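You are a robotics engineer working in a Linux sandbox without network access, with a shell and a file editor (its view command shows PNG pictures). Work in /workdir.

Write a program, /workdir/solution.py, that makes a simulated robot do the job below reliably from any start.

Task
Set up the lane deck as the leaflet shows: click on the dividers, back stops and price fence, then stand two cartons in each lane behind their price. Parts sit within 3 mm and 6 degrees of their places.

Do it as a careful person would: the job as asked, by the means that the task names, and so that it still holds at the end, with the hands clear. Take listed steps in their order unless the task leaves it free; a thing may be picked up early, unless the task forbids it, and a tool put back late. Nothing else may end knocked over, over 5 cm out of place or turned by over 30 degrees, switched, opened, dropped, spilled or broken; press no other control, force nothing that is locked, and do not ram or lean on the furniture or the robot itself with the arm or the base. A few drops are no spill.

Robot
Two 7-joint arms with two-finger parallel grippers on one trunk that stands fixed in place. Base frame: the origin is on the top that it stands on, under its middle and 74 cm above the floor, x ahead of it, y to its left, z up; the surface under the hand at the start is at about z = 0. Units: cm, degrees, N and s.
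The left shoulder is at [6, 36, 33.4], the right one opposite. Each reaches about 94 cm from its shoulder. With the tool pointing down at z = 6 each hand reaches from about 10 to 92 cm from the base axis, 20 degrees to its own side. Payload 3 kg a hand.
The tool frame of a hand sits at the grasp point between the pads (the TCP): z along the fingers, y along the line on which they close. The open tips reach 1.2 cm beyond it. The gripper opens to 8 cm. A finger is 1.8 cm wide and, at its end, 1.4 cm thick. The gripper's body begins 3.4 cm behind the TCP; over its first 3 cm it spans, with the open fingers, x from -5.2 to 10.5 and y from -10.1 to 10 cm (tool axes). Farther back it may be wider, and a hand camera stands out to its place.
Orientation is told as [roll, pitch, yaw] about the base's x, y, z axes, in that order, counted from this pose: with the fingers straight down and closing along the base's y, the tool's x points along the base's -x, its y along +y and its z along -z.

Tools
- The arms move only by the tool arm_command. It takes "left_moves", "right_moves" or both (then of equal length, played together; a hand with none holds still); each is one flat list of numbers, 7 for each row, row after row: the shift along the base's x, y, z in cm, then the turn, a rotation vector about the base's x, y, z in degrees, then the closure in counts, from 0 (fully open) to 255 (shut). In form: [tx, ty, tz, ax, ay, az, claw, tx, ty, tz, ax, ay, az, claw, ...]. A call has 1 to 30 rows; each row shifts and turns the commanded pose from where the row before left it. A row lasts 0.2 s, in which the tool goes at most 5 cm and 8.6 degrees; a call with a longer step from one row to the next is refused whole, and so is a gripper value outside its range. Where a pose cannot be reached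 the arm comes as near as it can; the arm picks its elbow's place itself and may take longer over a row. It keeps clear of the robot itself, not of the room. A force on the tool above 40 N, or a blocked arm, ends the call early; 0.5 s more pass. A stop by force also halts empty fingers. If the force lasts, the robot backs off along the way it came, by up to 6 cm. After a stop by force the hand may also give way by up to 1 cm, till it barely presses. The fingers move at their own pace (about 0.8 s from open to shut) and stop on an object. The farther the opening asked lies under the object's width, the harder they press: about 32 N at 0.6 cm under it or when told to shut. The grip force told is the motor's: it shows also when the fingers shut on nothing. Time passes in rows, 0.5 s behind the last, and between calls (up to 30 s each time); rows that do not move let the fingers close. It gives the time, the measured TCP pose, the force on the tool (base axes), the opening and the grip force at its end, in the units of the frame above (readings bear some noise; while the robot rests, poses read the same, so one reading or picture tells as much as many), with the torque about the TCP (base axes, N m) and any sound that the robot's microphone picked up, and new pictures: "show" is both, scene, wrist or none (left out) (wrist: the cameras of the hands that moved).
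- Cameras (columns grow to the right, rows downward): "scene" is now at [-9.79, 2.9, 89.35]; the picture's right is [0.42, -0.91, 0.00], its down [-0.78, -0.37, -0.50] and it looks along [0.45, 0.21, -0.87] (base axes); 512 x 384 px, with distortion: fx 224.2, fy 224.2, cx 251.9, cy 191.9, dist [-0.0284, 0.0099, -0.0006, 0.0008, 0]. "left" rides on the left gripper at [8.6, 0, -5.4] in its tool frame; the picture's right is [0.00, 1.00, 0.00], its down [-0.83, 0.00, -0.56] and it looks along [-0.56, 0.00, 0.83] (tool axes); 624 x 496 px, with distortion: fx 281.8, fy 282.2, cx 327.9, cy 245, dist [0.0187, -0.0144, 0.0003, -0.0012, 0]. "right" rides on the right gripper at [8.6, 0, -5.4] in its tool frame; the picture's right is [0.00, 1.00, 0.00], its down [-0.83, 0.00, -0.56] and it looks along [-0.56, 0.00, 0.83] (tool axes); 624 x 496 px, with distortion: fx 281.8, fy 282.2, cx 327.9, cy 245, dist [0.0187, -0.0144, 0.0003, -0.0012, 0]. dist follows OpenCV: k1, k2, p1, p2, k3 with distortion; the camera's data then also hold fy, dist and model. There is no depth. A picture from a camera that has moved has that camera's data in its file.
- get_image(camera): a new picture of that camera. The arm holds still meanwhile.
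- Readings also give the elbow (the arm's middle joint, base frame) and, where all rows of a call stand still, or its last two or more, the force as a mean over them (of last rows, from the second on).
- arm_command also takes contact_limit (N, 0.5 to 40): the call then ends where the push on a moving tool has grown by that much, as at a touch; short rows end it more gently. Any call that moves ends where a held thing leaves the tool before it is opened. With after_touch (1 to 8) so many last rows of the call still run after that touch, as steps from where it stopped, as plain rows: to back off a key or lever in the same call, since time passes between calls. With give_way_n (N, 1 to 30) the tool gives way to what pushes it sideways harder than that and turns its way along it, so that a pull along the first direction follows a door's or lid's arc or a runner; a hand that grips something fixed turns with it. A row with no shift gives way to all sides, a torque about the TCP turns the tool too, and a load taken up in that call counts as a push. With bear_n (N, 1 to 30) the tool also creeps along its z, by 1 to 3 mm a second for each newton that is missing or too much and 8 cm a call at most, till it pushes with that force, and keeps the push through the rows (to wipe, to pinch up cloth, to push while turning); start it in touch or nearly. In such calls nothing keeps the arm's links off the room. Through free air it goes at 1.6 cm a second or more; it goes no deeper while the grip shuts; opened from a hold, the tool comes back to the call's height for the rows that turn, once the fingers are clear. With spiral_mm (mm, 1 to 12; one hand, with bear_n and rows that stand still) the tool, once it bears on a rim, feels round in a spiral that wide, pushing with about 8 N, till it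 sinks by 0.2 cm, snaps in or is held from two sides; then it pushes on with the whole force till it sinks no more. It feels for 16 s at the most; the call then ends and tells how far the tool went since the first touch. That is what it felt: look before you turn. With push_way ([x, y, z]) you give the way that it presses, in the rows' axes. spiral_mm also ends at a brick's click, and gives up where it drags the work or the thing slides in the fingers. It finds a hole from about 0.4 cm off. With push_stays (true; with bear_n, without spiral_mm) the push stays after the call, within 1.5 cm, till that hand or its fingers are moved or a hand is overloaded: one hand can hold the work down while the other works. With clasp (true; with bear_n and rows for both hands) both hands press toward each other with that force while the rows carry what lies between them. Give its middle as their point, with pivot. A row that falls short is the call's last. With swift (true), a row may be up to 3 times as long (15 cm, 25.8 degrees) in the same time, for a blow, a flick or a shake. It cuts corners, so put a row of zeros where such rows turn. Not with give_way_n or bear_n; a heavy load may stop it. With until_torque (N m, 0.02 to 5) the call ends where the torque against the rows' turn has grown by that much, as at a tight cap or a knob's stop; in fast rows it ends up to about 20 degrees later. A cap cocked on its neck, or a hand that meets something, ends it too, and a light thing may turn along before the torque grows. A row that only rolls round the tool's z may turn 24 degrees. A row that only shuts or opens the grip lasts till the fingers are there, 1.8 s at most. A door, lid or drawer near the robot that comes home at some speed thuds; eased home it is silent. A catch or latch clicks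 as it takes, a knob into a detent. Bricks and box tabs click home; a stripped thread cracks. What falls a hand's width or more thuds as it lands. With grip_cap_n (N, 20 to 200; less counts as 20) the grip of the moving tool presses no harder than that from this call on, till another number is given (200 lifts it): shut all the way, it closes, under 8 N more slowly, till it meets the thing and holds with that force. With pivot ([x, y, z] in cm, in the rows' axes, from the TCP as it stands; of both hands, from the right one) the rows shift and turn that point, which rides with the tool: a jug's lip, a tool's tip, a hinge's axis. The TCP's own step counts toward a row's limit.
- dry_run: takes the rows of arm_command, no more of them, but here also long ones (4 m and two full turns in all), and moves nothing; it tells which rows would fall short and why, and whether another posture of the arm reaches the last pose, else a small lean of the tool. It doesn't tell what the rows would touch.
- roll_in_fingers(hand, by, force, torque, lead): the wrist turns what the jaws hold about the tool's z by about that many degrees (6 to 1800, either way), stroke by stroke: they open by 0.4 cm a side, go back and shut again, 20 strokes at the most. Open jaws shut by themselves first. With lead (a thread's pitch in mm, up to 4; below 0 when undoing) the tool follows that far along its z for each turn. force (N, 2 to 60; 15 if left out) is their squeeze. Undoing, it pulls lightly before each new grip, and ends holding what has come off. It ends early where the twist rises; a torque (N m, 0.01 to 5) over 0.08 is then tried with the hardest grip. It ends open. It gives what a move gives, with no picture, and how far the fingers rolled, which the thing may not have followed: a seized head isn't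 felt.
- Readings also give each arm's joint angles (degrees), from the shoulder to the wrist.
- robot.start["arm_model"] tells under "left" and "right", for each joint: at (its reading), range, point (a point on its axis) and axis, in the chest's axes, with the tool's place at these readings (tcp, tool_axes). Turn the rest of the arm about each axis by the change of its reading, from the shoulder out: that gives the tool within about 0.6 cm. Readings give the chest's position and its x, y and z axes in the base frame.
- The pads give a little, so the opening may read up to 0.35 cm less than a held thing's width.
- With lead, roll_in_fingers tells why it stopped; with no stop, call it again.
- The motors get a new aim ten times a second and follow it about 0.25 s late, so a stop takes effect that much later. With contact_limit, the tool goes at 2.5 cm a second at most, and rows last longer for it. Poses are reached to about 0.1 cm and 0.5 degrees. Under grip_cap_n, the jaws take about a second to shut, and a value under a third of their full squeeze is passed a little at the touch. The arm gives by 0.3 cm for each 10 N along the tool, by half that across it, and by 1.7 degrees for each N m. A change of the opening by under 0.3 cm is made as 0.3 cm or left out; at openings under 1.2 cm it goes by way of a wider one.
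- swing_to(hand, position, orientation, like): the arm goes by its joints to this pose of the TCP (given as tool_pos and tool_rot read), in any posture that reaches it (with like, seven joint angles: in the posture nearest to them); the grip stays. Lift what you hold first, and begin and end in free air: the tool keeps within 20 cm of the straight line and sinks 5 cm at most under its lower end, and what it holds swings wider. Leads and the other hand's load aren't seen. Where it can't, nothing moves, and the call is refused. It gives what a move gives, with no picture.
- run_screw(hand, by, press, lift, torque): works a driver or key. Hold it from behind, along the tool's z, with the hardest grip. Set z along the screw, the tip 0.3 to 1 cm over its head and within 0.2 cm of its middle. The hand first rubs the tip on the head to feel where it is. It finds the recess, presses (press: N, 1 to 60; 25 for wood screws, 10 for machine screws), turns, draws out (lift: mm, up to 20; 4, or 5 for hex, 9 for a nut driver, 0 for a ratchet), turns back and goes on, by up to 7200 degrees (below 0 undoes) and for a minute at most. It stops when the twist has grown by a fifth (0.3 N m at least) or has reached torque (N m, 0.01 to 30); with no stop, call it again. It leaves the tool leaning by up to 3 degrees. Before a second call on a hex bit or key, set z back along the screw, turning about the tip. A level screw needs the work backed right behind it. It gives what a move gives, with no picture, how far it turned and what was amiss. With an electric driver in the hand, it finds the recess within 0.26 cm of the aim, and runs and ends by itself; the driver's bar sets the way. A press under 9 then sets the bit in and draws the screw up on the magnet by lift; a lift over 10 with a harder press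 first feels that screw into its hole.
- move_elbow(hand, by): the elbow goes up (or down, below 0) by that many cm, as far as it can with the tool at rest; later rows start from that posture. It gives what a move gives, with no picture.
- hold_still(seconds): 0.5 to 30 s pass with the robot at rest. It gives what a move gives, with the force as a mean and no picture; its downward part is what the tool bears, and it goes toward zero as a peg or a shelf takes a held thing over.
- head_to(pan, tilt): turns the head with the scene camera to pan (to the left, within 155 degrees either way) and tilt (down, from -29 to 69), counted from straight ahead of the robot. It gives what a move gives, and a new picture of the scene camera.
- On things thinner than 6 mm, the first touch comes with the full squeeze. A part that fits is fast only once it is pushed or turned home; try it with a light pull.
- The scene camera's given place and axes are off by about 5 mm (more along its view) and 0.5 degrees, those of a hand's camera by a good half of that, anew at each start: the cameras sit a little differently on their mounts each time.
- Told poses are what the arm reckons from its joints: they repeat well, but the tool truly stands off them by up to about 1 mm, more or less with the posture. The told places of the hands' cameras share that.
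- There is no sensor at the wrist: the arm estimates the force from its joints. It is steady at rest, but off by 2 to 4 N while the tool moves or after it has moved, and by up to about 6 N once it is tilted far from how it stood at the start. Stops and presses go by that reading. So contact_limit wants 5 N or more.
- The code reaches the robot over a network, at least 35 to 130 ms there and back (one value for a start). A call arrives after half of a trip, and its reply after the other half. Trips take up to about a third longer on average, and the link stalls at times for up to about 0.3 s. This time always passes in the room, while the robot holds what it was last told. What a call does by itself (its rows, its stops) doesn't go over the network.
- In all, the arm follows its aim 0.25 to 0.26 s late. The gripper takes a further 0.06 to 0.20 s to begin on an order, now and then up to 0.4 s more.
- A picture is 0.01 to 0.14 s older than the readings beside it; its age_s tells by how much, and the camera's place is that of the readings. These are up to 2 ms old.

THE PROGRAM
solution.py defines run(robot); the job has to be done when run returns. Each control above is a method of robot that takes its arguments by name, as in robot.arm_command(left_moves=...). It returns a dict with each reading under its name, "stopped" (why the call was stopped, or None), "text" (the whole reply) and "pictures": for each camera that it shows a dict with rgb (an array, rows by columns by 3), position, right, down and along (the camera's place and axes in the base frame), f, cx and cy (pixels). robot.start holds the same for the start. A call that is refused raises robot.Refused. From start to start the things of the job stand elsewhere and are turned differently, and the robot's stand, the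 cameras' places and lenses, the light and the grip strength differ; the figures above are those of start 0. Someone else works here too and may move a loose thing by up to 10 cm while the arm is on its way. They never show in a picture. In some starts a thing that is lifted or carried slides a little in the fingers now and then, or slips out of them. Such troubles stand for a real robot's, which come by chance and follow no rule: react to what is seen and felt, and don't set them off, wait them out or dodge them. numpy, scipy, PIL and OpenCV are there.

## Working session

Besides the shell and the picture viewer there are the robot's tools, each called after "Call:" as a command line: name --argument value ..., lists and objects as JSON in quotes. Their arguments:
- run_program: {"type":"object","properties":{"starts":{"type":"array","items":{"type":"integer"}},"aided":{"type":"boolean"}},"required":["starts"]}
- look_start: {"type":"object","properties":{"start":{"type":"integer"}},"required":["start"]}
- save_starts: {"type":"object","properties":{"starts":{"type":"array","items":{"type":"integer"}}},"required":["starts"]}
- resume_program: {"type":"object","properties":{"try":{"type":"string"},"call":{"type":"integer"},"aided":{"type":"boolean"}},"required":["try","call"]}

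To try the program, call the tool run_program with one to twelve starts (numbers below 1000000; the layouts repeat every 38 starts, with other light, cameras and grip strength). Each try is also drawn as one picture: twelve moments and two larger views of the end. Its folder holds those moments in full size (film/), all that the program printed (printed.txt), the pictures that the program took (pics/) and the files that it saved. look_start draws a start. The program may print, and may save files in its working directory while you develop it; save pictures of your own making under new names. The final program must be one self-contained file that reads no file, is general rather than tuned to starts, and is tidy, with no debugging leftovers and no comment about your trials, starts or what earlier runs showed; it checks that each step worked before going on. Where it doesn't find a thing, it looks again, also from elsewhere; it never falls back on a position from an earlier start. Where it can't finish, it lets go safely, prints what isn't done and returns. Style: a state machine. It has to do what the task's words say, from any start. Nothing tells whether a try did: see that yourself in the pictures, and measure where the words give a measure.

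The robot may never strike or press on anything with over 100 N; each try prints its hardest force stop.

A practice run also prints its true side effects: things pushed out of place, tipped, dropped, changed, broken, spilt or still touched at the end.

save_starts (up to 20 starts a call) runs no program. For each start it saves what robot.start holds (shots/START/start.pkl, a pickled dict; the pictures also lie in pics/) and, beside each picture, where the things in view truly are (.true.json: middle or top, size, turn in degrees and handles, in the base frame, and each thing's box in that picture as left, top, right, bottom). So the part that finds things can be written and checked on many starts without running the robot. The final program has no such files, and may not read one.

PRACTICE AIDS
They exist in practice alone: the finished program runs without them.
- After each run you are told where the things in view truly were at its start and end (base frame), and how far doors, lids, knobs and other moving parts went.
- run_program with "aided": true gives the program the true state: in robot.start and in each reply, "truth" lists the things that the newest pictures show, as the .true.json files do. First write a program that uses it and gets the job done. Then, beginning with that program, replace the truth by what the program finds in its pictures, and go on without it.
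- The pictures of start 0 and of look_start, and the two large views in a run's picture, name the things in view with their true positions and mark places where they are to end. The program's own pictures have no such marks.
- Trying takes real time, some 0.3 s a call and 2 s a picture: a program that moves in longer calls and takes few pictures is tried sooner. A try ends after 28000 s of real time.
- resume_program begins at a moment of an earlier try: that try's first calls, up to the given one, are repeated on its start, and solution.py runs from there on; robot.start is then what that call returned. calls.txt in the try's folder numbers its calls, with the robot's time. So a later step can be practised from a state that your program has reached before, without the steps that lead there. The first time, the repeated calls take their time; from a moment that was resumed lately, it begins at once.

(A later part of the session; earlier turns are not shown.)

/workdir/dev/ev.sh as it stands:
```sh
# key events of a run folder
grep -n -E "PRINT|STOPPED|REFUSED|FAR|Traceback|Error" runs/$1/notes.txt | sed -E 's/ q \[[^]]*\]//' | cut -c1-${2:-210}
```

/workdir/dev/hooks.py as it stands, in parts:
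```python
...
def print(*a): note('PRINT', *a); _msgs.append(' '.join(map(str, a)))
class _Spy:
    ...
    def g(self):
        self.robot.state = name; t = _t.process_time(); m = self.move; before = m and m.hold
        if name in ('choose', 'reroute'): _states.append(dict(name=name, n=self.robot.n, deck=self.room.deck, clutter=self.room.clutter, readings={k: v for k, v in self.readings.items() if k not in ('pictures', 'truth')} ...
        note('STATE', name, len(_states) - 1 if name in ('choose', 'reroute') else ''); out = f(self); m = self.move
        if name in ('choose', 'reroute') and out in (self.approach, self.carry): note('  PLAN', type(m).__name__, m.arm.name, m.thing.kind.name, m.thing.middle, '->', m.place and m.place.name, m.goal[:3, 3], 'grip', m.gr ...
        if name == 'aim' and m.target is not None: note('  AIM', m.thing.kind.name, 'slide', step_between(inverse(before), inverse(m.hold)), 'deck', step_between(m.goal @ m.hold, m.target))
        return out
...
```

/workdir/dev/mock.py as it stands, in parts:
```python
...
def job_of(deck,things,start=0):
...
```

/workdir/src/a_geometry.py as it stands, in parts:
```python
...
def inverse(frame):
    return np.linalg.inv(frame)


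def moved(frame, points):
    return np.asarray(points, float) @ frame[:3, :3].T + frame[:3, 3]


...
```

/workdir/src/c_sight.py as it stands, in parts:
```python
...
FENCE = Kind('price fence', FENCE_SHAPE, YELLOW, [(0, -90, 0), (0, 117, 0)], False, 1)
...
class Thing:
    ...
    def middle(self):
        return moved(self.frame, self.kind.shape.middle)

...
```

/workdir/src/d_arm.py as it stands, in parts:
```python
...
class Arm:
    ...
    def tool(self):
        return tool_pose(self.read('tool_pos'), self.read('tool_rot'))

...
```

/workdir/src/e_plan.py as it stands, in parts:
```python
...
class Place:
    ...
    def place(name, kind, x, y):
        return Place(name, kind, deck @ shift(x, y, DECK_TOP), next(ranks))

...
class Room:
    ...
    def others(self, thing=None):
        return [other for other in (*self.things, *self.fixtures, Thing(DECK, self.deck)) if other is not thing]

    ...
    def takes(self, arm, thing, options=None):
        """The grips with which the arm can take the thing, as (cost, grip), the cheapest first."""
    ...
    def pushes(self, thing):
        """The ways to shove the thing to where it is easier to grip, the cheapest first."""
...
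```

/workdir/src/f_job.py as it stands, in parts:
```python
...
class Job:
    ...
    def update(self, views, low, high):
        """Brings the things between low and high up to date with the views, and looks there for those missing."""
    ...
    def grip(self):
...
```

```bash
cd /workdir && for s in 3 25; do echo == $s; grep -n -E "PRINT|agree update price|PLAN" runs/023_start$s/notes.txt | tail -12 | cut -c1-200; done; echo; sh dev/ev.sh 023_start18 200 | grep -v TRUTH
```

```text
== 3
222:   agree update price fence [49.1 -1.9  1.7] 0.86 1.67 
229:  PLAN Move left back stop [44.01 18.55  2.8 ] -> back stop 4 [ 34.62 -15.57   1.4 ] grip [-1.1  0.   5. ] 0.4 z [ 0.  0. -1.] cost 2.5 cpu 5.5
259:  PLAN Move left back stop [49.26 21.15  2.8 ] -> back stop 3 [35.82 -7.87  1.4 ] grip [-1.1  0.   5. ] 0.4 z [ 0.  0. -1.] cost 2.2 cpu 4.3
287:  PLAN Move left back stop [55.22 22.11  2.8 ] -> back stop 2 [35.02 -0.17  1.4 ] grip [-1.1  0.   5. ] 0.4 z [ 0.  0. -1.] cost 2.2 cpu 3.1
313:  PLAN Move left back stop [42.55 31.43  2.8 ] -> back stop 1 [34.21  7.53  1.4 ] grip [-1.1  0.   5. ] 0.4 z [ 0.  0. -1.] cost 2.1 cpu 1.7
357:   agree update price fence [49.08 -1.87  1.7 ] 0.86 1.67 
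364:PRINT no way to set the price fence
406:   agree update price fence [49.09 -1.84  1.7 ] 0.73 3.30 
413:PRINT no way to set the price fence
459:   agree update price fence [49.04 -2.06  1.7 ] 0.73 3.29 
466:PRINT no way to set the price fence
469:PRINT not done: price fence, rear flush block carton, rear moth ball carton, rear air freshener carton, rear rose soap carton, front flush block carton, front moth ball carton, front air freshener
== 25
261:  PLAN Move left back stop [44.51 28.19  2.8 ] -> back stop 3 [35.8  -2.81  1.4 ] grip [-1.1  0.   5. ] 0.4 z [ 0.  0. -1.] cost 2.2 cpu 1.8
289:  PLAN Move left back stop [57.73 23.62  2.8 ] -> back stop 2 [35.02  4.9   1.4 ] grip [-1.1  0.   5. ] 0.4 z [ 0.  0. -1.] cost 2.0 cpu 0.8
315:  PLAN Handover left back stop [43.87 35.74  1.3 ] -> None [ 43.99 -10.93  17.41] grip [1.  0.  0.4] 4.2 z [-1.  0. -0.] cost 9.6 cpu 3.7
348:  PLAN Move right back stop [ 43.87 -11.89  19.95] -> None [48.37 25.01  0.  ] grip [-1.09 -0.04  5.79] 4.2 z [-0.  0. -1.] cost 2.9 cpu 0.2
365:  PLAN Move right back stop [48.37 25.01  2.8 ] -> back stop 1 [34.24 12.6   1.4 ] grip [-1.1  0.   5. ] 0.4 z [ 0.  0. -1.] cost 1.3 cpu 1.8
411:   agree update price fence [47.7  -2.07  1.7 ] 0.80 1.63 
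418:PRINT no way to set the price fence
466:   agree update price fence [47.72 -2.13  1.7 ] 0.68 3.44 
473:PRINT no way to set the price fence
519:   agree update price fence [47.64 -1.93  1.7 ] 0.68 3.63 
526:PRINT no way to set the price fence
529:PRINT not done: price fence, rear flush block carton, rear moth ball carton, rear air freshener carton, rear rose soap carton, front flush block carton, front moth ball carton, front air freshener

76:  #84 arm_c left rows=30 t=136.2 [29.51, 54.51, 10.13] [0.6, 15.1, 4.9] F [-1.0, 0.7, -1.0] w 0.0 e 65.62 STOPPED stopped in row 6 (left hand): the held thing left the tool; the commanded pose is n
81:PRINT divider: it slipped from the fingers
250:  #175 arm_c left rows=5 t=271.6 [30.38, 31.4, 4.48] [0.1, 30.0, 0.0] F [0.2, 0.3, -0.5] w 0.25 e 62.4 HEARD snap STOPPED stopped in row 5 (left hand): the force on the tool passed its limit at 40
326:  #214 arm_c left rows=26 t=333.4 [37.09, 20.99, 11.98] [0.0, 15.5, -86.0] F [-1.6, 0.6, -0.6] w 0.0 e 65.5 STOPPED stopped in row 20 (left hand): the held thing left the tool; the commanded pose 
331:PRINT back stop: it slipped from the fingers
432:  #272 arm_c left rows=3 t=429.2 [29.34, 19.87, 7.21] [-0.1, 45.3, -0.6] F [0.1, 2.0, 1.4] w 4.12 e 62.0 HEARD snap STOPPED stopped in row 3 (left hand): it sank and bears again, or is held from t
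458:  #287 arm_c left rows=5 t=450.4 [42.19, 46.19, 5.01] [0.6, -30.5, -89.8] F [-0.5, 2.2, 0.7] w 0.34 e 60.39 STOPPED stopped in row 5 (left hand): the force on the tool changed by as much as was as
628:  #379 arm_c right rows=5 t=601.7 [26.41, 4.59, 8.6] [-0.2, -0.5, 179.5] F [0.7, -1.0, 1.3] w 5.46 e 61.79 STOPPED stopped in row 5 (right hand): the force on the tool changed by as much as was as
761:  #445 arm_c left rows=5 t=753.0 [23.31, 4.45, 8.65] [0.0, 0.0, -179.8] F [-0.4, 1.6, 0.4] w 5.46 e 64.51 STOPPED stopped in row 5 (left hand): the force on the tool changed by as much as was aske
786:  #459 arm_c left rows=5 t=779.7 [23.28, 27.58, 9.64] [0.2, -45.0, 179.7] F [-0.4, 2.2, 1.2] w 5.49 e 65.0 STOPPED stopped in row 5 (left hand): the force on the tool changed by as much as was ask
812:  #475 arm_c left rows=5 t=812.6 [30.21, 45.97, 8.31] [0.4, 45.3, 0.0] F [-1.0, 0.1, 2.2] w 5.49 e 62.7 STOPPED stopped in row 5 (left hand): the force on the tool changed by as much as was asked;
829:  #485 arm_c left rows=15 t=827.0 [29.81, 42.3, 19.33] [1.0, 44.5, 0.8] F [-1.6, 0.6, 0.5] w 0.5 e 65.7 HEARD thud STOPPED stopped in row 8 (left hand): the held thing left the tool; the commanded
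834:PRINT rose soap carton: it slipped from the fingers
885:  #516 arm_c left rows=5 t=874.8 [36.48, 47.04, 4.34] [-0.5, 60.1, 134.7] F [-1.1, 0.4, 2.1] w 5.46 e 57.81 STOPPED stopped in row 5 (left hand): the force on the tool changed by as much as was as
911:  #531 arm_c left rows=5 t=905.1 [23.12, 27.61, 9.71] [0.2, 44.8, -0.5] F [-1.9, 1.2, 1.0] w 5.49 e 65.11 STOPPED stopped in row 5 (left hand): the force on the tool changed by as much as was aske
935:  #545 arm_c left rows=5 t=924.6 [30.42, 45.97, 8.25] [0.3, 45.7, 0.4] F [-0.9, 2.3, 0.0] w 5.52 e 62.01 STOPPED stopped in row 5 (left hand): the force on the tool changed by as much as was asked
960:  #559 arm_c left rows=5 t=947.5 [23.18, 27.54, 9.79] [-0.3, 44.6, -0.2] F [-2.1, 2.6, 1.8] w 5.49 e 65.12 STOPPED stopped in row 5 (left hand): the force on the tool changed by as much as was ask
984:  #573 arm_c left rows=9 t=967.9 [29.98, 46.03, 8.31] [0.1, 45.2, 0.3] F [-1.6, 0.1, 0.5] w 5.49 e 62.31 STOPPED stopped in row 9 (left hand): the force on the tool changed by as much as was asked
1032:  #601 arm_c left rows=6 t=1010.1 [30.49, 46.12, 8.34] [-0.5, 45.0, 0.3] F [-1.9, 0.6, 0.6] w 5.49 e 61.89 STOPPED stopped in row 6 (left hand): the force on the tool changed by as much as was as
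1080:  #629 arm_c left rows=5 t=1051.6 [30.38, 45.95, 8.32] [-0.4, 45.1, -0.5] F [-1.8, 1.8, 0.8] w 5.49 e 61.8 STOPPED stopped in row 5 (left hand): the force on the tool changed by as much as was as
1105:  #643 arm_c left rows=5 t=1075.0 [23.11, 27.59, 9.74] [0.6, 44.2, 0.0] F [-1.9, 0.1, 1.3] w 5.49 e 65.19 STOPPED stopped in row 5 (left hand): the force on the tool changed by as much as was ask
1129:  #657 arm_c left rows=6 t=1094.8 [30.22, 46.08, 8.33] [0.1, 45.7, 0.2] F [-1.9, 1.3, 1.1] w 5.52 e 61.51 STOPPED stopped in row 6 (left hand): the force on the tool changed by as much as was ask
1154:  #671 arm_c left rows=5 t=1118.2 [23.11, 27.56, 9.65] [0.8, 44.9, 0.6] F [-3.0, 2.1, 0.5] w 5.49 e 65.09 STOPPED stopped in row 5 (left hand): the force on the tool changed by as much as was ask
1178:  #685 arm_c left rows=6 t=1137.9 [30.4, 46.03, 8.27] [0.0, 45.2, -0.4] F [-1.3, 1.2, -0.3] w 5.49 e 61.29 STOPPED stopped in row 6 (left hand): the force on the tool changed by as much as was as
1205:  #702 arm_c left rows=5 t=1167.4 [23.15, 27.49, 9.69] [0.6, 44.9, 1.1] F [-0.7, 0.5, 0.2] w 5.49 e 65.1 STOPPED stopped in row 5 (left hand): the force on the tool changed by as much as was aske
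1253:  #730 arm_c left rows=5 t=1209.2 [23.24, 27.51, 9.69] [-0.3, 44.5, -0.1] F [-2.0, 0.0, 0.4] w 5.49 e 65.1 STOPPED stopped in row 5 (left hand): the force on the tool changed by as much as was as
1301:  #758 arm_c left rows=5 t=1251.7 [23.22, 27.56, 9.69] [-0.5, 44.9, -0.7] F [-2.4, 0.4, 0.6] w 5.49 e 65.1 STOPPED stopped in row 5 (left hand): the force on the tool changed by as much as was as
1325:  #772 arm_c left rows=9 t=1272.3 [29.95, 46.03, 8.32] [0.0, 45.0, 0.1] F [-2.2, 0.7, 1.6] w 5.49 e 63.0 STOPPED stopped in row 9 (left hand): the force on the tool changed by as much as was aske
1350:  #786 arm_c left rows=5 t=1295.3 [23.12, 27.51, 9.78] [-0.1, 44.6, 0.4] F [-1.1, 0.7, 1.4] w 5.49 e 65.11 STOPPED stopped in row 5 (left hand): the force on the tool changed by as much as was as
1374:  #800 arm_c left rows=5 t=1315.0 [30.4, 45.89, 8.26] [-0.3, 45.4, 0.0] F [-1.1, 1.5, 1.1] w 5.52 e 62.81 STOPPED stopped in row 5 (left hand): the force on the tool changed by as much as was ask
1399:  #814 arm_c left rows=5 t=1338.4 [23.19, 27.53, 9.72] [-0.1, 44.9, -0.6] F [-1.1, 2.0, 2.5] w 5.49 e 65.1 STOPPED stopped in row 5 (left hand): the force on the tool changed by as much as was as
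1423:  #828 arm_c left rows=8 t=1358.6 [29.96, 46.07, 8.28] [-0.4, 45.1, 0.5] F [-2.5, 1.4, 3.1] w 5.49 e 63.01 STOPPED stopped in row 8 (left hand): the force on the tool changed by as much as was as
1448:  #842 arm_c left rows=4 t=1381.7 [23.17, 27.54, 9.68] [0.3, 45.1, 0.1] F [-1.5, 1.3, 1.1] w 5.49 e 64.99 STOPPED stopped in row 4 (left hand): the force on the tool changed by as much as was ask
1472:  #856 arm_c left rows=5 t=1401.4 [30.68, 45.99, 8.32] [-0.5, 45.1, -0.6] F [-1.6, 1.1, 0.6] w 5.49 e 62.79 STOPPED stopped in row 5 (left hand): the force on the tool changed by as much as was a
1497:  #870 arm_c left rows=5 t=1424.8 [23.19, 27.6, 9.71] [0.5, 45.4, 0.0] F [-1.6, 2.0, 1.1] w 5.49 e 65.0 STOPPED stopped in row 5 (left hand): the force on the tool changed by as much as was asked
1545:  #898 arm_c left rows=5 t=1466.8 [23.17, 27.5, 9.77] [0.1, 44.5, -0.4] F [-2.1, -0.1, 0.7] w 5.49 e 65.1 STOPPED stopped in row 5 (left hand): the force on the tool changed by as much as was ask
1569:  #912 arm_c left rows=6 t=1486.6 [30.44, 46.07, 8.31] [0.0, 45.1, 0.5] F [-2.1, 1.2, 1.4] w 5.49 e 62.88 STOPPED stopped in row 6 (left hand): the force on the tool changed by as much as was ask
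1617:  #940 arm_c left rows=6 t=1528.4 [30.29, 45.93, 8.26] [0.0, 45.4, -0.1] F [-2.2, 1.9, -0.1] w 5.49 e 62.8 STOPPED stopped in row 6 (left hand): the force on the tool changed by as much as was as
1642:  #954 arm_c left rows=5 t=1551.7 [23.12, 27.54, 9.75] [-0.1, 44.9, 0.2] F [-2.0, 0.1, 0.9] w 5.49 e 65.09 STOPPED stopped in row 5 (left hand): the force on the tool changed by as much as was as
1666:  #968 arm_c left rows=6 t=1570.9 [30.41, 46.03, 8.3] [0.2, 45.1, 0.0] F [-1.4, -0.3, 0.6] w 5.49 e 62.92 STOPPED stopped in row 6 (left hand): the force on the tool changed by as much as was ask
1691:  #982 arm_c left rows=5 t=1593.3 [23.04, 27.53, 9.65] [0.1, 45.0, 0.0] F [-1.4, 2.2, 1.2] w 5.49 e 65.09 STOPPED stopped in row 5 (left hand): the force on the tool changed by as much as was ask
1739:  #1010 arm_c left rows=5 t=1634.6 [23.17, 27.55, 9.76] [0.0, 44.6, -0.4] F [-2.0, 0.2, 1.5] w 5.49 e 65.09 STOPPED stopped in row 5 (left hand): the force on the tool changed by as much as was a
1763:  #1024 arm_c left rows=5 t=1654.4 [30.38, 46.06, 8.35] [-0.5, 44.9, -0.4] F [-1.8, -0.3, 0.5] w 5.52 e 62.89 STOPPED stopped in row 5 (left hand): the force on the tool changed by as much as was
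1780:  #1034 arm_c left rows=15 t=1667.2 [30.3, 45.98, 14.52] [0.9, 44.6, -1.5] F [-2.3, 0.4, -0.3] w 0.0 e 65.1 STOPPED stopped in row 4 (left hand): the held thing left the tool; the commanded pose 
1785:PRINT rose soap carton: it slipped from the fingers
1827:  #1060 arm_c left rows=15 t=1707.7 [30.14, 45.96, 14.14] [0.1, 44.8, -2.7] F [-2.0, 1.1, 0.9] w 0.0 e 65.0 STOPPED stopped in row 4 (left hand): the held thing left the tool; the commanded pose 
1832:PRINT rose soap carton: it slipped from the fingers
1882:  #1090 arm_c left rows=6 t=1757.8 [23.05, 27.69, 9.69] [-0.1, 45.1, 0.0] F [-1.9, 1.3, 0.9] w 5.49 e 65.11 STOPPED stopped in row 6 (left hand): the force on the tool changed by as much as was a
1898:  #1100 arm_c left rows=19 t=1769.8 [23.16, 27.69, 18.96] [-0.7, 45.4, -0.4] F [-2.2, 1.3, 1.8] w 0.06 e 64.9 STOPPED stopped in row 5 (left hand): the held thing left the tool; the commanded pos
1903:PRINT rose soap carton: it slipped from the fingers
1955:  #1132 arm_c left rows=5 t=1822.6 [30.34, 46.06, 8.26] [-0.4, 45.3, -0.2] F [-2.4, 0.5, 1.3] w 5.77 e 62.6 STOPPED stopped in row 5 (left hand): the force on the tool changed by as much as was a
1972:  #1142 arm_c left rows=15 t=1836.9 [28.81, 37.56, 19.4] [0.5, 45.1, 1.1] F [-2.0, 1.7, -0.2] w 3.94 e 65.6 HEARD thud STOPPED stopped in row 10 (left hand): the held thing left the tool; the com
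1977:PRINT rose soap carton: it slipped from the fingers
2029:  #1174 arm_c left rows=5 t=1886.6 [42.46, 41.08, 4.33] [-0.2, 59.9, 134.6] F [-2.0, 0.1, 2.4] w 5.46 e 59.2 STOPPED stopped in row 5 (left hand): the force on the tool changed by as much as was 
2056:  #1190 arm_c left rows=5 t=1926.6 [23.39, 27.55, 9.67] [0.2, -44.5, -179.3] F [-1.3, 1.5, 0.3] w 5.49 e 65.11 STOPPED stopped in row 5 (left hand): the force on the tool changed by as much as wa
2131:  #1236 arm_c left rows=5 t=2011.9 [43.2, 16.04, 8.3] [-0.3, 45.3, 180.0] F [-1.7, 1.4, 0.8] w 5.49 e 62.9 STOPPED stopped in row 5 (left hand): the force on the tool changed by as much as was as
2148:  #1246 arm_c left rows=30 t=2026.1 [43.38, 16.05, 19.14] [-0.4, 45.4, 179.5] F [-3.2, 0.9, -0.6] w 0.0 e 65.8 STOPPED stopped in row 6 (left hand): the held thing left the tool; the commanded po
2153:PRINT rose soap carton: it slipped from the fingers
2229:  #1300 arm_c left rows=5 t=2140.4 [22.48, -13.92, 7.2] [0.0, -30.0, -180.0] F [-3.9, 0.4, 1.0] w 5.49 e 56.51 STOPPED stopped in row 5 (left hand): the force on the tool changed by as much as wa
2279:  #1328 arm_c left rows=5 t=2185.3 [23.33, 27.58, 9.69] [-0.2, -45.4, -179.5] F [-2.7, 1.4, 1.7] w 5.49 e 64.99 STOPPED stopped in row 5 (left hand): the force on the tool changed by as much as w
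2305:  #1344 arm_c left rows=5 t=2218.1 [30.26, 46.12, 8.32] [0.7, 44.7, 0.4] F [-1.8, 1.6, -0.6] w 5.49 e 62.8 STOPPED stopped in row 5 (left hand): the force on the tool changed by as much as was as
2330:  #1358 arm_c left rows=5 t=2241.9 [23.17, 27.55, 9.65] [0.0, 44.5, -0.1] F [-2.1, -0.1, 1.5] w 5.49 e 65.09 STOPPED stopped in row 5 (left hand): the force on the tool changed by as much as was 
2378:  #1386 arm_c left rows=4 t=2283.4 [23.16, 27.49, 9.7] [-0.1, 45.2, 0.1] F [-2.9, 2.2, -0.4] w 5.49 e 64.99 STOPPED stopped in row 4 (left hand): the force on the tool changed by as much as was a
2402:  #1400 arm_c left rows=5 t=2302.4 [30.35, 46.05, 8.29] [0.1, 45.2, 0.3] F [-1.9, -0.1, -0.4] w 5.52 e 62.79 STOPPED stopped in row 5 (left hand): the force on the tool changed by as much as was 
2410:PRINT not done: front air freshener carton, front rose soap carton
```

```bash
cd /workdir && sh dev/ev.sh 023_start2 200 | grep -v TRUTH; cat dev/mock.py; cat dev/logs.py
```

```text
74:  #82 arm_c left rows=23 t=129.8 [33.72, 17.68, 9.54] [0.1, 14.8, -2.1] F [-1.9, 1.1, 0.2] w 0.0 e 64.89 STOPPED stopped in row 5 (left hand): the held thing left the tool; the commanded pose is no
79:PRINT divider: it slipped from the fingers
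255:PRINT divider: the other hand did not get it
265:PRINT divider: the other hand did not get it
275:PRINT divider: the other hand did not get it
293:PRINT divider: it was laid down
353:PRINT divider: the other hand did not get it
356:  #241 arm_c right rows=22 t=426.3 [41.76, -4.21, 6.96] [64.6, -27.0, 36.3] F [-0.8, -0.1, 0.9] w 0.82 e 55.8 STOPPED stopped in row 10 (right hand): the force on the tool passed its limit at 40 N
360:PRINT divider: it was put down where it hung
406:  #271 arm_c left rows=24 t=477.6 [43.16, 0.96, 9.62] [-7.6, -17.5, -122.8] F [-0.8, 1.4, 0.3] w 0.0 e 60.11 STOPPED stopped in row 5 (left hand): the held thing left the tool; the commanded pose 
411:PRINT divider: it slipped from the fingers
515:  #324 arm_c left rows=3 t=554.2 [33.57, -15.45, 6.71] [-0.1, -0.7, -90.1] F [-0.4, 1.4, 1.9] w 0.31 e 56.51 HEARD snap STOPPED stopped in row 3 (left hand): it sank and bears again, or is held fr
641:  #396 arm_c left rows=16 t=657.9 [36.64, -2.64, 12.88] [0.3, 0.0, -90.9] F [-0.4, -0.2, 0.5] w 0.0 e 62.81 STOPPED stopped in row 9 (left hand): the held thing left the tool; the commanded pose i
646:PRINT price fence: it slipped from the fingers
694:PRINT price fence: the grip missed it
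803:  #491 arm_c left rows=5 t=820.3 [32.34, -7.79, 7.06] [0.1, 0.2, -0.2] F [0.2, 0.2, 0.5] w 5.5 e 59.0 STOPPED stopped in row 5 (left hand): the force on the tool changed by as much as was asked; t
861:  #524 arm_c right rows=5 t=873.8 [19.33, -3.88, 6.52] [-0.4, 45.0, -0.9] F [1.0, -1.7, -1.8] w 5.34 e 60.51 STOPPED stopped in row 5 (right hand): the force on the tool changed by as much as was 
886:  #538 arm_c right rows=5 t=892.6 [31.7, -0.18, 8.96] [0.2, 15.0, 0.1] F [-0.3, -1.2, -0.7] w 5.34 e 61.81 STOPPED stopped in row 5 (right hand): the force on the tool changed by as much as was as
964:  #576 arm_c right rows=5 t=950.1 [28.56, -7.88, 7.74] [-0.2, -15.1, -0.2] F [-0.7, -0.3, -1.5] w 5.46 e 63.69 STOPPED stopped in row 5 (right hand): the force on the tool changed by as much as wa
1048:  #629 arm_c right rows=5 t=1053.9 [27.99, -0.12, 9.82] [0.1, 0.3, 0.0] F [-0.9, -0.6, -1.6] w 5.34 e 62.78 STOPPED stopped in row 3 (right hand): the force on the tool changed by as much as was 
1079:  #650 arm_c right rows=5 t=1092.0 [28.07, 7.62, 9.72] [-0.6, -0.2, -0.5] F [-1.3, 0.6, -1.3] w 5.46 e 61.29 STOPPED stopped in row 5 (right hand): the force on the tool changed by as much as was
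1113:PRINT the lane deck is set up
from dev.common import *
load_src(globals(),['a_geometry','b_deck','c_shapes','c_sight','d_arm','e_plan','f_job'])
KK={k.name:k for k in [*KINDS,LEAFLET,DECK,ARM_FOOT,HEAD_POLE]}
class Mock:
    class Refused(Exception): pass
    def __init__(s,start=0):
        s.start=L('/workdir/shots/%d/start.pkl'%start); s.rows=0
    def put(s,arm,tool,seed=None):
        q=arm.chain.solve([tool],seed)[0][0]; n=arm.name
        return {n+'_tool_pos':tool[:3,3].tolist(),n+'_tool_rot':Rotation.from_matrix((tool@TOOL_DOWN)[:3,:3]).as_euler('xyz',degrees=True).tolist(),n+'_joint angles':q.tolist(),'stopped':None,'text':''}
    def arm_command(s,**kw):
        arm=s.job.arms['right_moves' in kw]; rows=np.reshape(kw[arm.name+'_moves'],(-1,7)); t=arm.aim
        for r in rows: t=pose(t[:3,3]+r[:3],(spin(*r[3:6])@t)[:3,:3])
        s.rows+=len(rows)
        return {**s.put(arm,t),arm.name+'_gripper_width':8*(1-rows[-1,6]/255)}
    def dry_run(s,**kw): return {'text':'every row is in reach'}
    def swing_to(s,**kw): return {}
def job_of(deck,things,start=0):
    r=Mock(start); j=Job(r); r.job=j; j.room=Room(j.arms,deck); j.steps=leaflet_steps(deck); P={p.name:p for s in j.steps for p in s}
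    for n,f,pl in things:
        t=Thing(KK[n],f); t.place=P.get(pl)
        if t.kind in KINDS: j.room.things.append(t)
        elif t.kind is LEAFLET: j.room.fixtures.append(t)
    j.room.clutter=[deck@box(-30,39,-130,-52,0,20)]
    for a in j.arms: j.readings.update(r.put(a,a.rest)); a.aim=a.tool
    return j
from dev.common import *
load_src(globals(),['a_geometry','b_deck','c_shapes','c_sight','d_arm'])
KK={k.name:k for k in [*KINDS,LEAFLET,DECK,ARM_FOOT,HEAD_POLE]}
TN={'lane divider':DIVIDER,'back stop':STOP,'price fence':FENCE,**{k.name:k for k in CARTONS}}
PAL=np.array([(255,0,0),(160,0,255),(0,200,200),(255,140,0),(255,255,255),(0,90,0),(255,255,0),(70,70,110)],np.float32)
def load(run):
    return L(glob.glob('/workdir/runs/%s/log.pkl'%run)[0])
def view_of(e,mount=None,table=None,deck=None):
    p=dict(e['pic']); p['rgb']=cv2.imdecode(p['rgb'],1)
    v=View(p,e['mount'] if mount is None else mount,e['tool']@hand_boxes(e['opening'])[:7] if e['name']!='scene' else ())
    t=e['table'] if table is None else table
    if t is not None: classify(v,t,e['deck'] if deck is None else deck)
    return v
def things_of(e): return [Thing(KK[n],f) for n,f,_ in e['things']]
def truth(e):
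    t=e.get('truth') or []
    return t.get('things',[]) if isinstance(t,dict) else t
def draw(v,things,s=1,others=()):
    im=np.uint8(cv2.resize(v.rgb,None,fx=s,fy=s,interpolation=cv2.INTER_CUBIC).clip(0,255)).copy()
    for t in things:
        p,n,o=visible_edges(t,v,[x for x in list(things)+list(others) if x is not t])
        for u,k in zip((v.project(p)+.5)*s-.5,o): cv2.circle(im,tuple(np.int32(np.round(u*16))),8,(0,255,0) if k else (255,0,255),-1,cv2.LINE_AA,4)
    return im
def cls(v): return v.classes@PAL/255
```

```bash
cd /workdir && cat > dev/st.py <<'E'
from dev.mock import *
import time
np.set_printoptions(suppress=True,linewidth=220,precision=2)
def state(run,i,start=None):
    S=L('/workdir/runs/%s/states.pkl'%run); s=S[i]
    j=job_of(s['deck'],s['things'],0); j.room.clutter=s['clutter']; j.readings.update(s['readings'])
    for a in j.arms: a.aim=a.tool
    return j
def show(j):
    r=j.room
    for t in r.others():
        f=inverse(r.deck)@t.frame
        print('%-22s'%t.kind.name,moved(inverse(r.deck),t.middle),'base',t.middle[:2],'yaw %.0f'%np.degrees(np.arctan2(f[1,0],f[0,0])),'z',f[2,:3],t.place and t.place.name or '')
    for c in r.clutter:
        c=inverse(r.deck)@c; print('clutter',c[:3,3],np.abs(c[:3,:3]).sum(1))
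def desc(m): return '%s %s %s %s -> %s %s grip %s w%.1f z%s cost %.1f'%(type(m).__name__,m.arm.name,m.thing.kind.name,m.thing.middle,m.place and m.place.name,m.goal[:3,3],m.grip.tool[:3,3],m.grip.width,m.grip.tool[:3,2],m.cost)
E
grep -n "STATE choose" runs/023_start3/notes.txt | tail -4; grep -n "STATE choose" runs/023_start25/notes.txt | tail -4; sed -n 357,366p runs/023_start3/notes.txt | cut -c1-400; sed -n 411,420p runs/023_start25/notes.txt | cut -c1-400; cat src/c_shapes.py
```

```text
337:STATE choose 10
363:STATE choose 11
412:STATE choose 12
465:STATE choose 13
391:STATE choose 12
417:STATE choose 13
472:STATE choose 14
525:STATE choose 15
   agree update price fence [49.08 -1.87  1.7 ] 0.86 1.67 
   agree update divider [33.31 11.38  3.4 ] 0.96 2.45 at place
   agree update divider [33.32 -4.02  3.4 ] 0.88 2.60 at place
   agree update divider [ 33.32 -19.42   3.4 ] 0.86 2.45 at place
   agree update divider [33.31  3.68  3.4 ] 0.93 2.64 at place
   agree update divider [ 33.32 -11.72   3.4 ] 0.89 2.63 at place
STATE choose 11
PRINT no way to set the price fence
STATE search_table 
  #238 arm_c left rows=4 t=383.7 [41.02, -4.08, 30.91] [0.0, 9.7, 0.2] F [0.6, 0.0, 0.7] w 8.0 e 64.59 q [3, 3, 44, 118, 5, 66, 45]
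   agree update price fence [47.7  -2.07  1.7 ] 0.80 1.63 
   agree update divider [33.35 16.45  3.4 ] 0.80 2.44 at place
   agree update divider [ 33.28 -14.35   3.4 ] 0.65 2.45 at place
   agree update divider [33.33  8.75  3.4 ] 0.77 2.64 at place
   agree update divider [33.3  -6.65  3.4 ] 0.74 2.63 at place
   agree update divider [33.31  1.05  3.4 ] 0.79 2.60 at place
STATE choose 13
PRINT no way to set the price fence
STATE search_table 
  #283 arm_c right rows=26 t=454.0 [11.85, -90.03, 39.5] [0.2, 0.3, -69.7] F [0.1, 2.5, -0.3] w 7.99 e 60.59 q [10, -34, -78, 110, -33, 80, 10]


# ---------------------------------------------------------------------------------------- the parts

def prism(outline, half_width):
    """The corners of a body with this outline in x and z."""
    return np.array([(x, y, z) for x, z in outline for y in (-half_width, half_width)], float)


def block(x0, x1, half_width, top):
    return prism([(x0, 0), (x1, 0), (x1, top), (x0, top)], half_width)


class Shape:
    """A body made of convex pieces, with points spread over its faces and along its edges."""

    def __init__(self, *pieces):
        self.pieces, self.corners = pieces, np.concatenate(pieces)
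        self.boxes = np.array([box(*np.c_[piece.min(0), piece.max(0)].ravel()) for piece in pieces])
        self.middle = (self.corners.min(0) + self.corners.max(0)) / 2
        self.radius = np.linalg.norm(self.corners - self.middle, axis=1).max()
        self.planes = [np.unique(ConvexHull(piece).equations.round(6), axis=0) for piece in pieces]
        edges, faces = [], []
        for piece, planes in zip(pieces, self.planes):
            on_plane = np.abs(planes[:, :3] @ piece.T + planes[:, 3:]) < 1e-4
            for a, b in itertools.combinations(range(len(planes)), 2):
                ends = piece[on_plane[a] & on_plane[b]]
                if len(ends) == 2 and planes[a, :3] @ planes[b, :3] < 0.8:
                    count = min(math.ceil(np.linalg.norm(ends[1] - ends[0]) / 0.3), 50)
                    edges += [(point, unit(ends[1] - ends[0]), planes[a, :3], planes[b, :3])
                              for point in np.linspace(*ends, 2 * count + 1)[1::2]]
            for plane, corners in zip(planes, on_plane):
                faces += [(point, plane[:3]) for point in self.spread(piece[corners], plane[:3])]
        edges, faces = np.array(edges), np.array(faces)
        covered = [self.depth(edges[:, 0] + 0.02 * (edges[:, 2 + side] - edges[:, 3 - side] * lean)) > 0
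                   for side in (0, 1) for lean in (-1, 1)]
        self.edges = edges[~(covered[0] | covered[1] | covered[3])]
        self.faces = faces[self.depth(faces[:, 0] + 0.02 * faces[:, 1]) < 0]

    @staticmethod
    def spread(corners, normal, pitch=0.55):
        across = unit(np.cross(normal, np.eye(3)[np.abs(normal).argmin()]))
        axes = np.array([across, np.cross(normal, across)])
        flat = (corners - corners[0]) @ axes.T
        steps = [np.linspace(low, high, 2 * max(1, round((high - low) / pitch)) + 1)[1::2]
                 for low, high in zip(flat.min(0), flat.max(0))]
        points = grid(*steps, [0]).reshape(-1, 3)[:, :2]
        sides = ConvexHull(flat).equations
        return corners[0] + points[(points @ sides[:, :2].T + sides[:, 2]).max(1) < 0] @ axes

    def depth(self, points):
        """How far inside the body the points lie; below zero outside it."""
        return np.max([-(points @ planes[:, :3].T + planes[:, 3]).max(-1) for planes in self.planes], axis=0)

    def hit(self, frame, eye, rays):
        """At what multiple of each ray from the eye the body in this pose is met (inf: never)."""
        eye, rays = (eye - frame[:3, 3]) @ frame[:3, :3], rays @ frame[:3, :3]
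        nearest = np.full(rays.shape[:-1], np.inf)
        for planes in self.planes:
            slope = rays @ planes[:, :3].T + 1e-12
            cross = -(planes[:, :3] @ eye + planes[:, 3]) / slope
            enter, leave = np.where(slope < 0, cross, 0).max(-1), np.where(slope > 0, cross, np.inf).min(-1)
            nearest = np.where(enter < leave, np.minimum(nearest, enter), nearest)
        return nearest


def rounded_blade(half_length, top, radius):
    arc = [(half_length - radius + radius * math.cos(angle), top - radius + radius * math.sin(angle))
           for angle in np.radians([0, 30, 60, 90])]
    return [(side * x, z) for x, z in [(half_length, FOOT), *arc] for side in (1, -1)]


FOOT, CARTON_WIDTH = 0.85, 5.5
DIVIDER_SHAPE = Shape(block(-6.2, 6.2, 0.8, FOOT), prism(rounded_blade(6.0, 4.0, 0.8), 0.15))
STOP_SHAPE = Shape(block(-1.3, -0.9, 2.1, 5.6), block(-0.9, 1.3, 2.1, FOOT),
                   prism([(-0.9, FOOT), (1.1, FOOT), (-0.9, 3.5)], 0.175))
STOP_SHAPE.boxes[2] = shift(0.1, 0, 2.175) @ spin(y=-37) @ box(-0.5, 0, -0.175, 0.175, -1.66, 1.66)
FENCE_SHAPE = Shape(block(-0.8, -0.5, 16.3, 3.4), block(-0.5, 0.8, 16.3, FOOT))
CARTON_SHAPES = [Shape(block(-depth / 2, depth / 2, CARTON_WIDTH / 2, height)) for _, depth, height in LANES]
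```

```bash
cd /workdir && cat > tmp/q1.py <<'E'
from dev.st import *
for run,i in (('023_start3',11),('023_start25',13)):
    j=state(run,i); show(j); r=j.room
    f=[t for t in r.things if t.kind is FENCE][0]
    for a in j.arms: print(a.name,'takes',[(round(c,1),g.tool[:3,3]) for c,g in r.takes(a,f)][:5])
    t=time.time(); P=r.pushes(f); print(len(P),time.time()-t)
    for p in P[:5]: print(desc(p))
E
python3 -m tmp.q1
```

```text
rose soap carton       [ 10.05 -22.51   4.25] base [ 43.38 -26.53] yaw 16 z [ 0. -0.  1.] 
rose soap carton       [  7.33 -36.02   4.25] base [ 40.67 -40.04] yaw 5 z [ 0. -0.  1.] 
air freshener carton   [-16.99 -22.12   3.9 ] base [ 16.34 -26.15] yaw 175 z [0. 0. 1.] 
air freshener carton   [ -6.76 -29.66   3.9 ] base [ 26.57 -33.69] yaw 164 z [0. 0. 1.] 
flush block carton     [ 22.9 -33.4   3.5] base [ 56.23 -37.41] yaw 168 z [-0. -0.  1.] 
flush block carton     [ 16.74 -27.53   3.5 ] base [ 50.07 -31.54] yaw 3 z [ 0. -0.  1.] 
moth ball carton       [  1.   -37.87   3.7 ] base [ 34.34 -41.89] yaw 157 z [ 0. -0.  1.] 
moth ball carton       [  0.65 -25.77   3.7 ] base [ 33.98 -29.8 ] yaw 100 z [-0.  0.  1.] 
back stop              [1.7  3.85 4.2 ] base [35.02 -0.17] yaw -0 z [0. 0. 1.] back stop 2
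back stop              [ 2.5  -3.85  4.2 ] base [35.82 -7.87] yaw -0 z [0. 0. 1.] back stop 3
back stop              [  1.3  -11.55   4.2 ] base [ 34.62 -15.57] yaw -0 z [0. 0. 1.] back stop 4
back stop              [ 0.9  11.55  4.2 ] base [34.21  7.53] yaw -0 z [0. 0. 1.] back stop 1
price fence            [15.78  2.17  1.7 ] base [49.09 -1.84] yaw -6 z [ 0. -0.  1.] 
divider                [-0.  15.4  3.4] base [33.31 11.38] yaw 180 z [0. 0. 1.] divider 1
divider                [0.  0.  3.4] base [33.32 -4.02] yaw -0 z [0. 0. 1.] divider 3
divider                [  0.  -15.4   3.4] base [ 33.32 -19.42] yaw 180 z [0. 0. 1.] divider 5
divider                [0.  7.7 3.4] base [33.31  3.68] yaw -0 z [0. 0. 1.] divider 2
divider                [-0.  -7.7  3.4] base [ 33.32 -11.72] yaw -0 z [0. 0. 1.] divider 4
head's pole            [-33.32   4.04  42.5 ] base [0. 0.] yaw -0 z [0. 0. 1.] 
arm's foot             [-31.14  40.05   7.  ] base [ 2.16 36.01] yaw -0 z [0. 0. 1.] 
arm's foot             [-31.15 -31.95   7.  ] base [  2.18 -35.99] yaw -0 z [0. 0. 1.] 
leaflet                [31.65 -5.67 13.25] base [64.97 -9.68] yaw -1 z [0. 0. 1.] 
deck                   [-0.95 -0.    0.7 ] base [32.37 -4.02] yaw -0 z [0. 0. 1.] 
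clutter [-28. -99.  10.] [ 2. 31. 10.]
clutter [-24. -99.  10.] [ 2. 31. 10.]
clutter [-20. -99.  10.] [ 2. 31. 10.]
clutter [-16. -99.  10.] [ 2. 31. 10.]
clutter [-12. -99.  10.] [ 2. 31. 10.]
clutter [ -8.  -92.5  10. ] [ 2.  37.5 10. ]
clutter [ -4.  -92.5  10. ] [ 2.  37.5 10. ]
clutter [ -0.  -92.5  10. ] [ 2.  37.5 10. ]
clutter [  4.  -92.5  10. ] [ 2.  37.5 10. ]
clutter [  8.  -92.5  10. ] [ 2.  37.5 10. ]
clutter [ 12.  -92.5  10. ] [ 2.  37.5 10. ]
clutter [ 16.  -92.5  14. ] [ 2.  37.5 14. ]
clutter [ 20. -94.  14.] [ 2. 36. 14.]
clutter [ 24.  -95.5  14. ] [ 2.  34.5 14. ]
clutter [ 28.  -95.5  14. ] [ 2.  34.5 14. ]
clutter [ 32. -93.  14.] [ 2. 37. 14.]
clutter [ 36.  -93.5  14. ] [ 2.  36.5 14. ]
left takes []
right takes []
0 2.120051622390747
rose soap carton       [  8.37 -35.43   4.25] base [ 41.59 -34.4 ] yaw -0 z [ 0. -0.  1.] 
rose soap carton       [  9.52 -24.     4.25] base [ 42.78 -22.97] yaw 16 z [ 0. -0.  1.] 
air freshener carton   [-12.59 -37.48   3.9 ] base [ 20.63 -36.4 ] yaw 36 z [-0. -0.  1.] 
air freshener carton   [-12.65 -22.57   3.9 ] base [ 20.61 -21.49] yaw 40 z [-0. -0.  1.] 
flush block carton     [ 16.1  -25.65   3.5 ] base [ 49.36 -24.64] yaw 168 z [-0. -0.  1.] 
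flush block carton     [ 14.51 -38.65   3.5 ] base [ 47.73 -37.63] yaw -1 z [ 0. -0.  1.] 
moth ball carton       [  1.67 -26.58   3.7 ] base [ 34.92 -25.53] yaw 135 z [0. 0. 1.] 
moth ball carton       [  1.2  -36.89   3.7 ] base [ 34.43 -35.85] yaw 161 z [0. 0. 1.] 
back stop              [1.7  3.85 4.2 ] base [35.02  4.9 ] yaw 0 z [0. 0. 1.] back stop 2
back stop              [  1.3  -11.55   4.2 ] base [ 34.59 -10.5 ] yaw 0 z [0. 0. 1.] back stop 4
back stop              [ 0.9  11.55  4.2 ] base [34.24 12.6 ] yaw 0 z [0. 0. 1.] back stop 1
back stop              [ 2.5  -3.85  4.2 ] base [35.8  -2.81] yaw 0 z [0. 0. 1.] back stop 3
price fence            [14.41 -3.15  1.7 ] base [47.72 -2.13] yaw 7 z [0. 0. 1.] 
divider                [ 0.  15.4  3.4] base [33.35 16.45] yaw 0 z [0. 0. 1.] divider 1
divider                [  0.  -15.4   3.4] base [ 33.28 -14.35] yaw 0 z [0. 0. 1.] divider 5
divider                [0.  7.7 3.4] base [33.33  8.75] yaw 0 z [0. 0. 1.] divider 2
divider                [ 0.  -7.7  3.4] base [33.3  -6.65] yaw 0 z [0. 0. 1.] divider 4
divider                [0.  0.  3.4] base [33.31  1.05] yaw 0 z [0. 0. 1.] divider 3
head's pole            [-33.31  -1.13  42.5 ] base [0. 0.] yaw 0 z [0. 0. 1.] 
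arm's foot             [-31.24  34.89   7.  ] base [ 2.16 36.01] yaw 0 z [0. 0. 1.] 
arm's foot             [-31.04 -37.11   7.  ] base [  2.18 -35.99] yaw 0 z [0. 0. 1.] 
leaflet                [30.15 -6.33 13.25] base [63.45 -5.36] yaw 1 z [0. 0. 1.] 
deck                   [-0.95  0.    0.7 ] base [32.36  1.05] yaw 0 z [0. 0. 1.] 
clutter [-28. -99.  10.] [ 2. 31. 10.]
clutter [-24. -99.  10.] [ 2. 31. 10.]
clutter [-20. -99.  10.] [ 2. 31. 10.]
clutter [-16. -99.  10.] [ 2. 31. 10.]
clutter [-12. -99.  10.] [ 2. 31. 10.]
clutter [ -8.  -92.5  10. ] [ 2.  37.5 10. ]
clutter [ -4.  -92.5  10. ] [ 2.  37.5 10. ]
clutter [  0.  -92.5  10. ] [ 2.  37.5 10. ]
clutter [  4.  -92.5  10. ] [ 2.  37.5 10. ]
clutter [  8.  -92.5  10. ] [ 2.  37.5 10. ]
clutter [ 12.  -92.5  10. ] [ 2.  37.5 10. ]
clutter [ 16.  -92.5  14. ] [ 2.  37.5 14. ]
clutter [ 20. -94.  14.] [ 2. 36. 14.]
clutter [ 24.  -95.5  14. ] [ 2.  34.5 14. ]
clutter [ 28. -95.  14.] [ 2. 35. 14.]
clutter [ 32. -93.  14.] [ 2. 37. 14.]
clutter [ 36. -93.  14.] [ 2. 37. 14.]
left takes []
right takes []
0 0.12577581405639648
```

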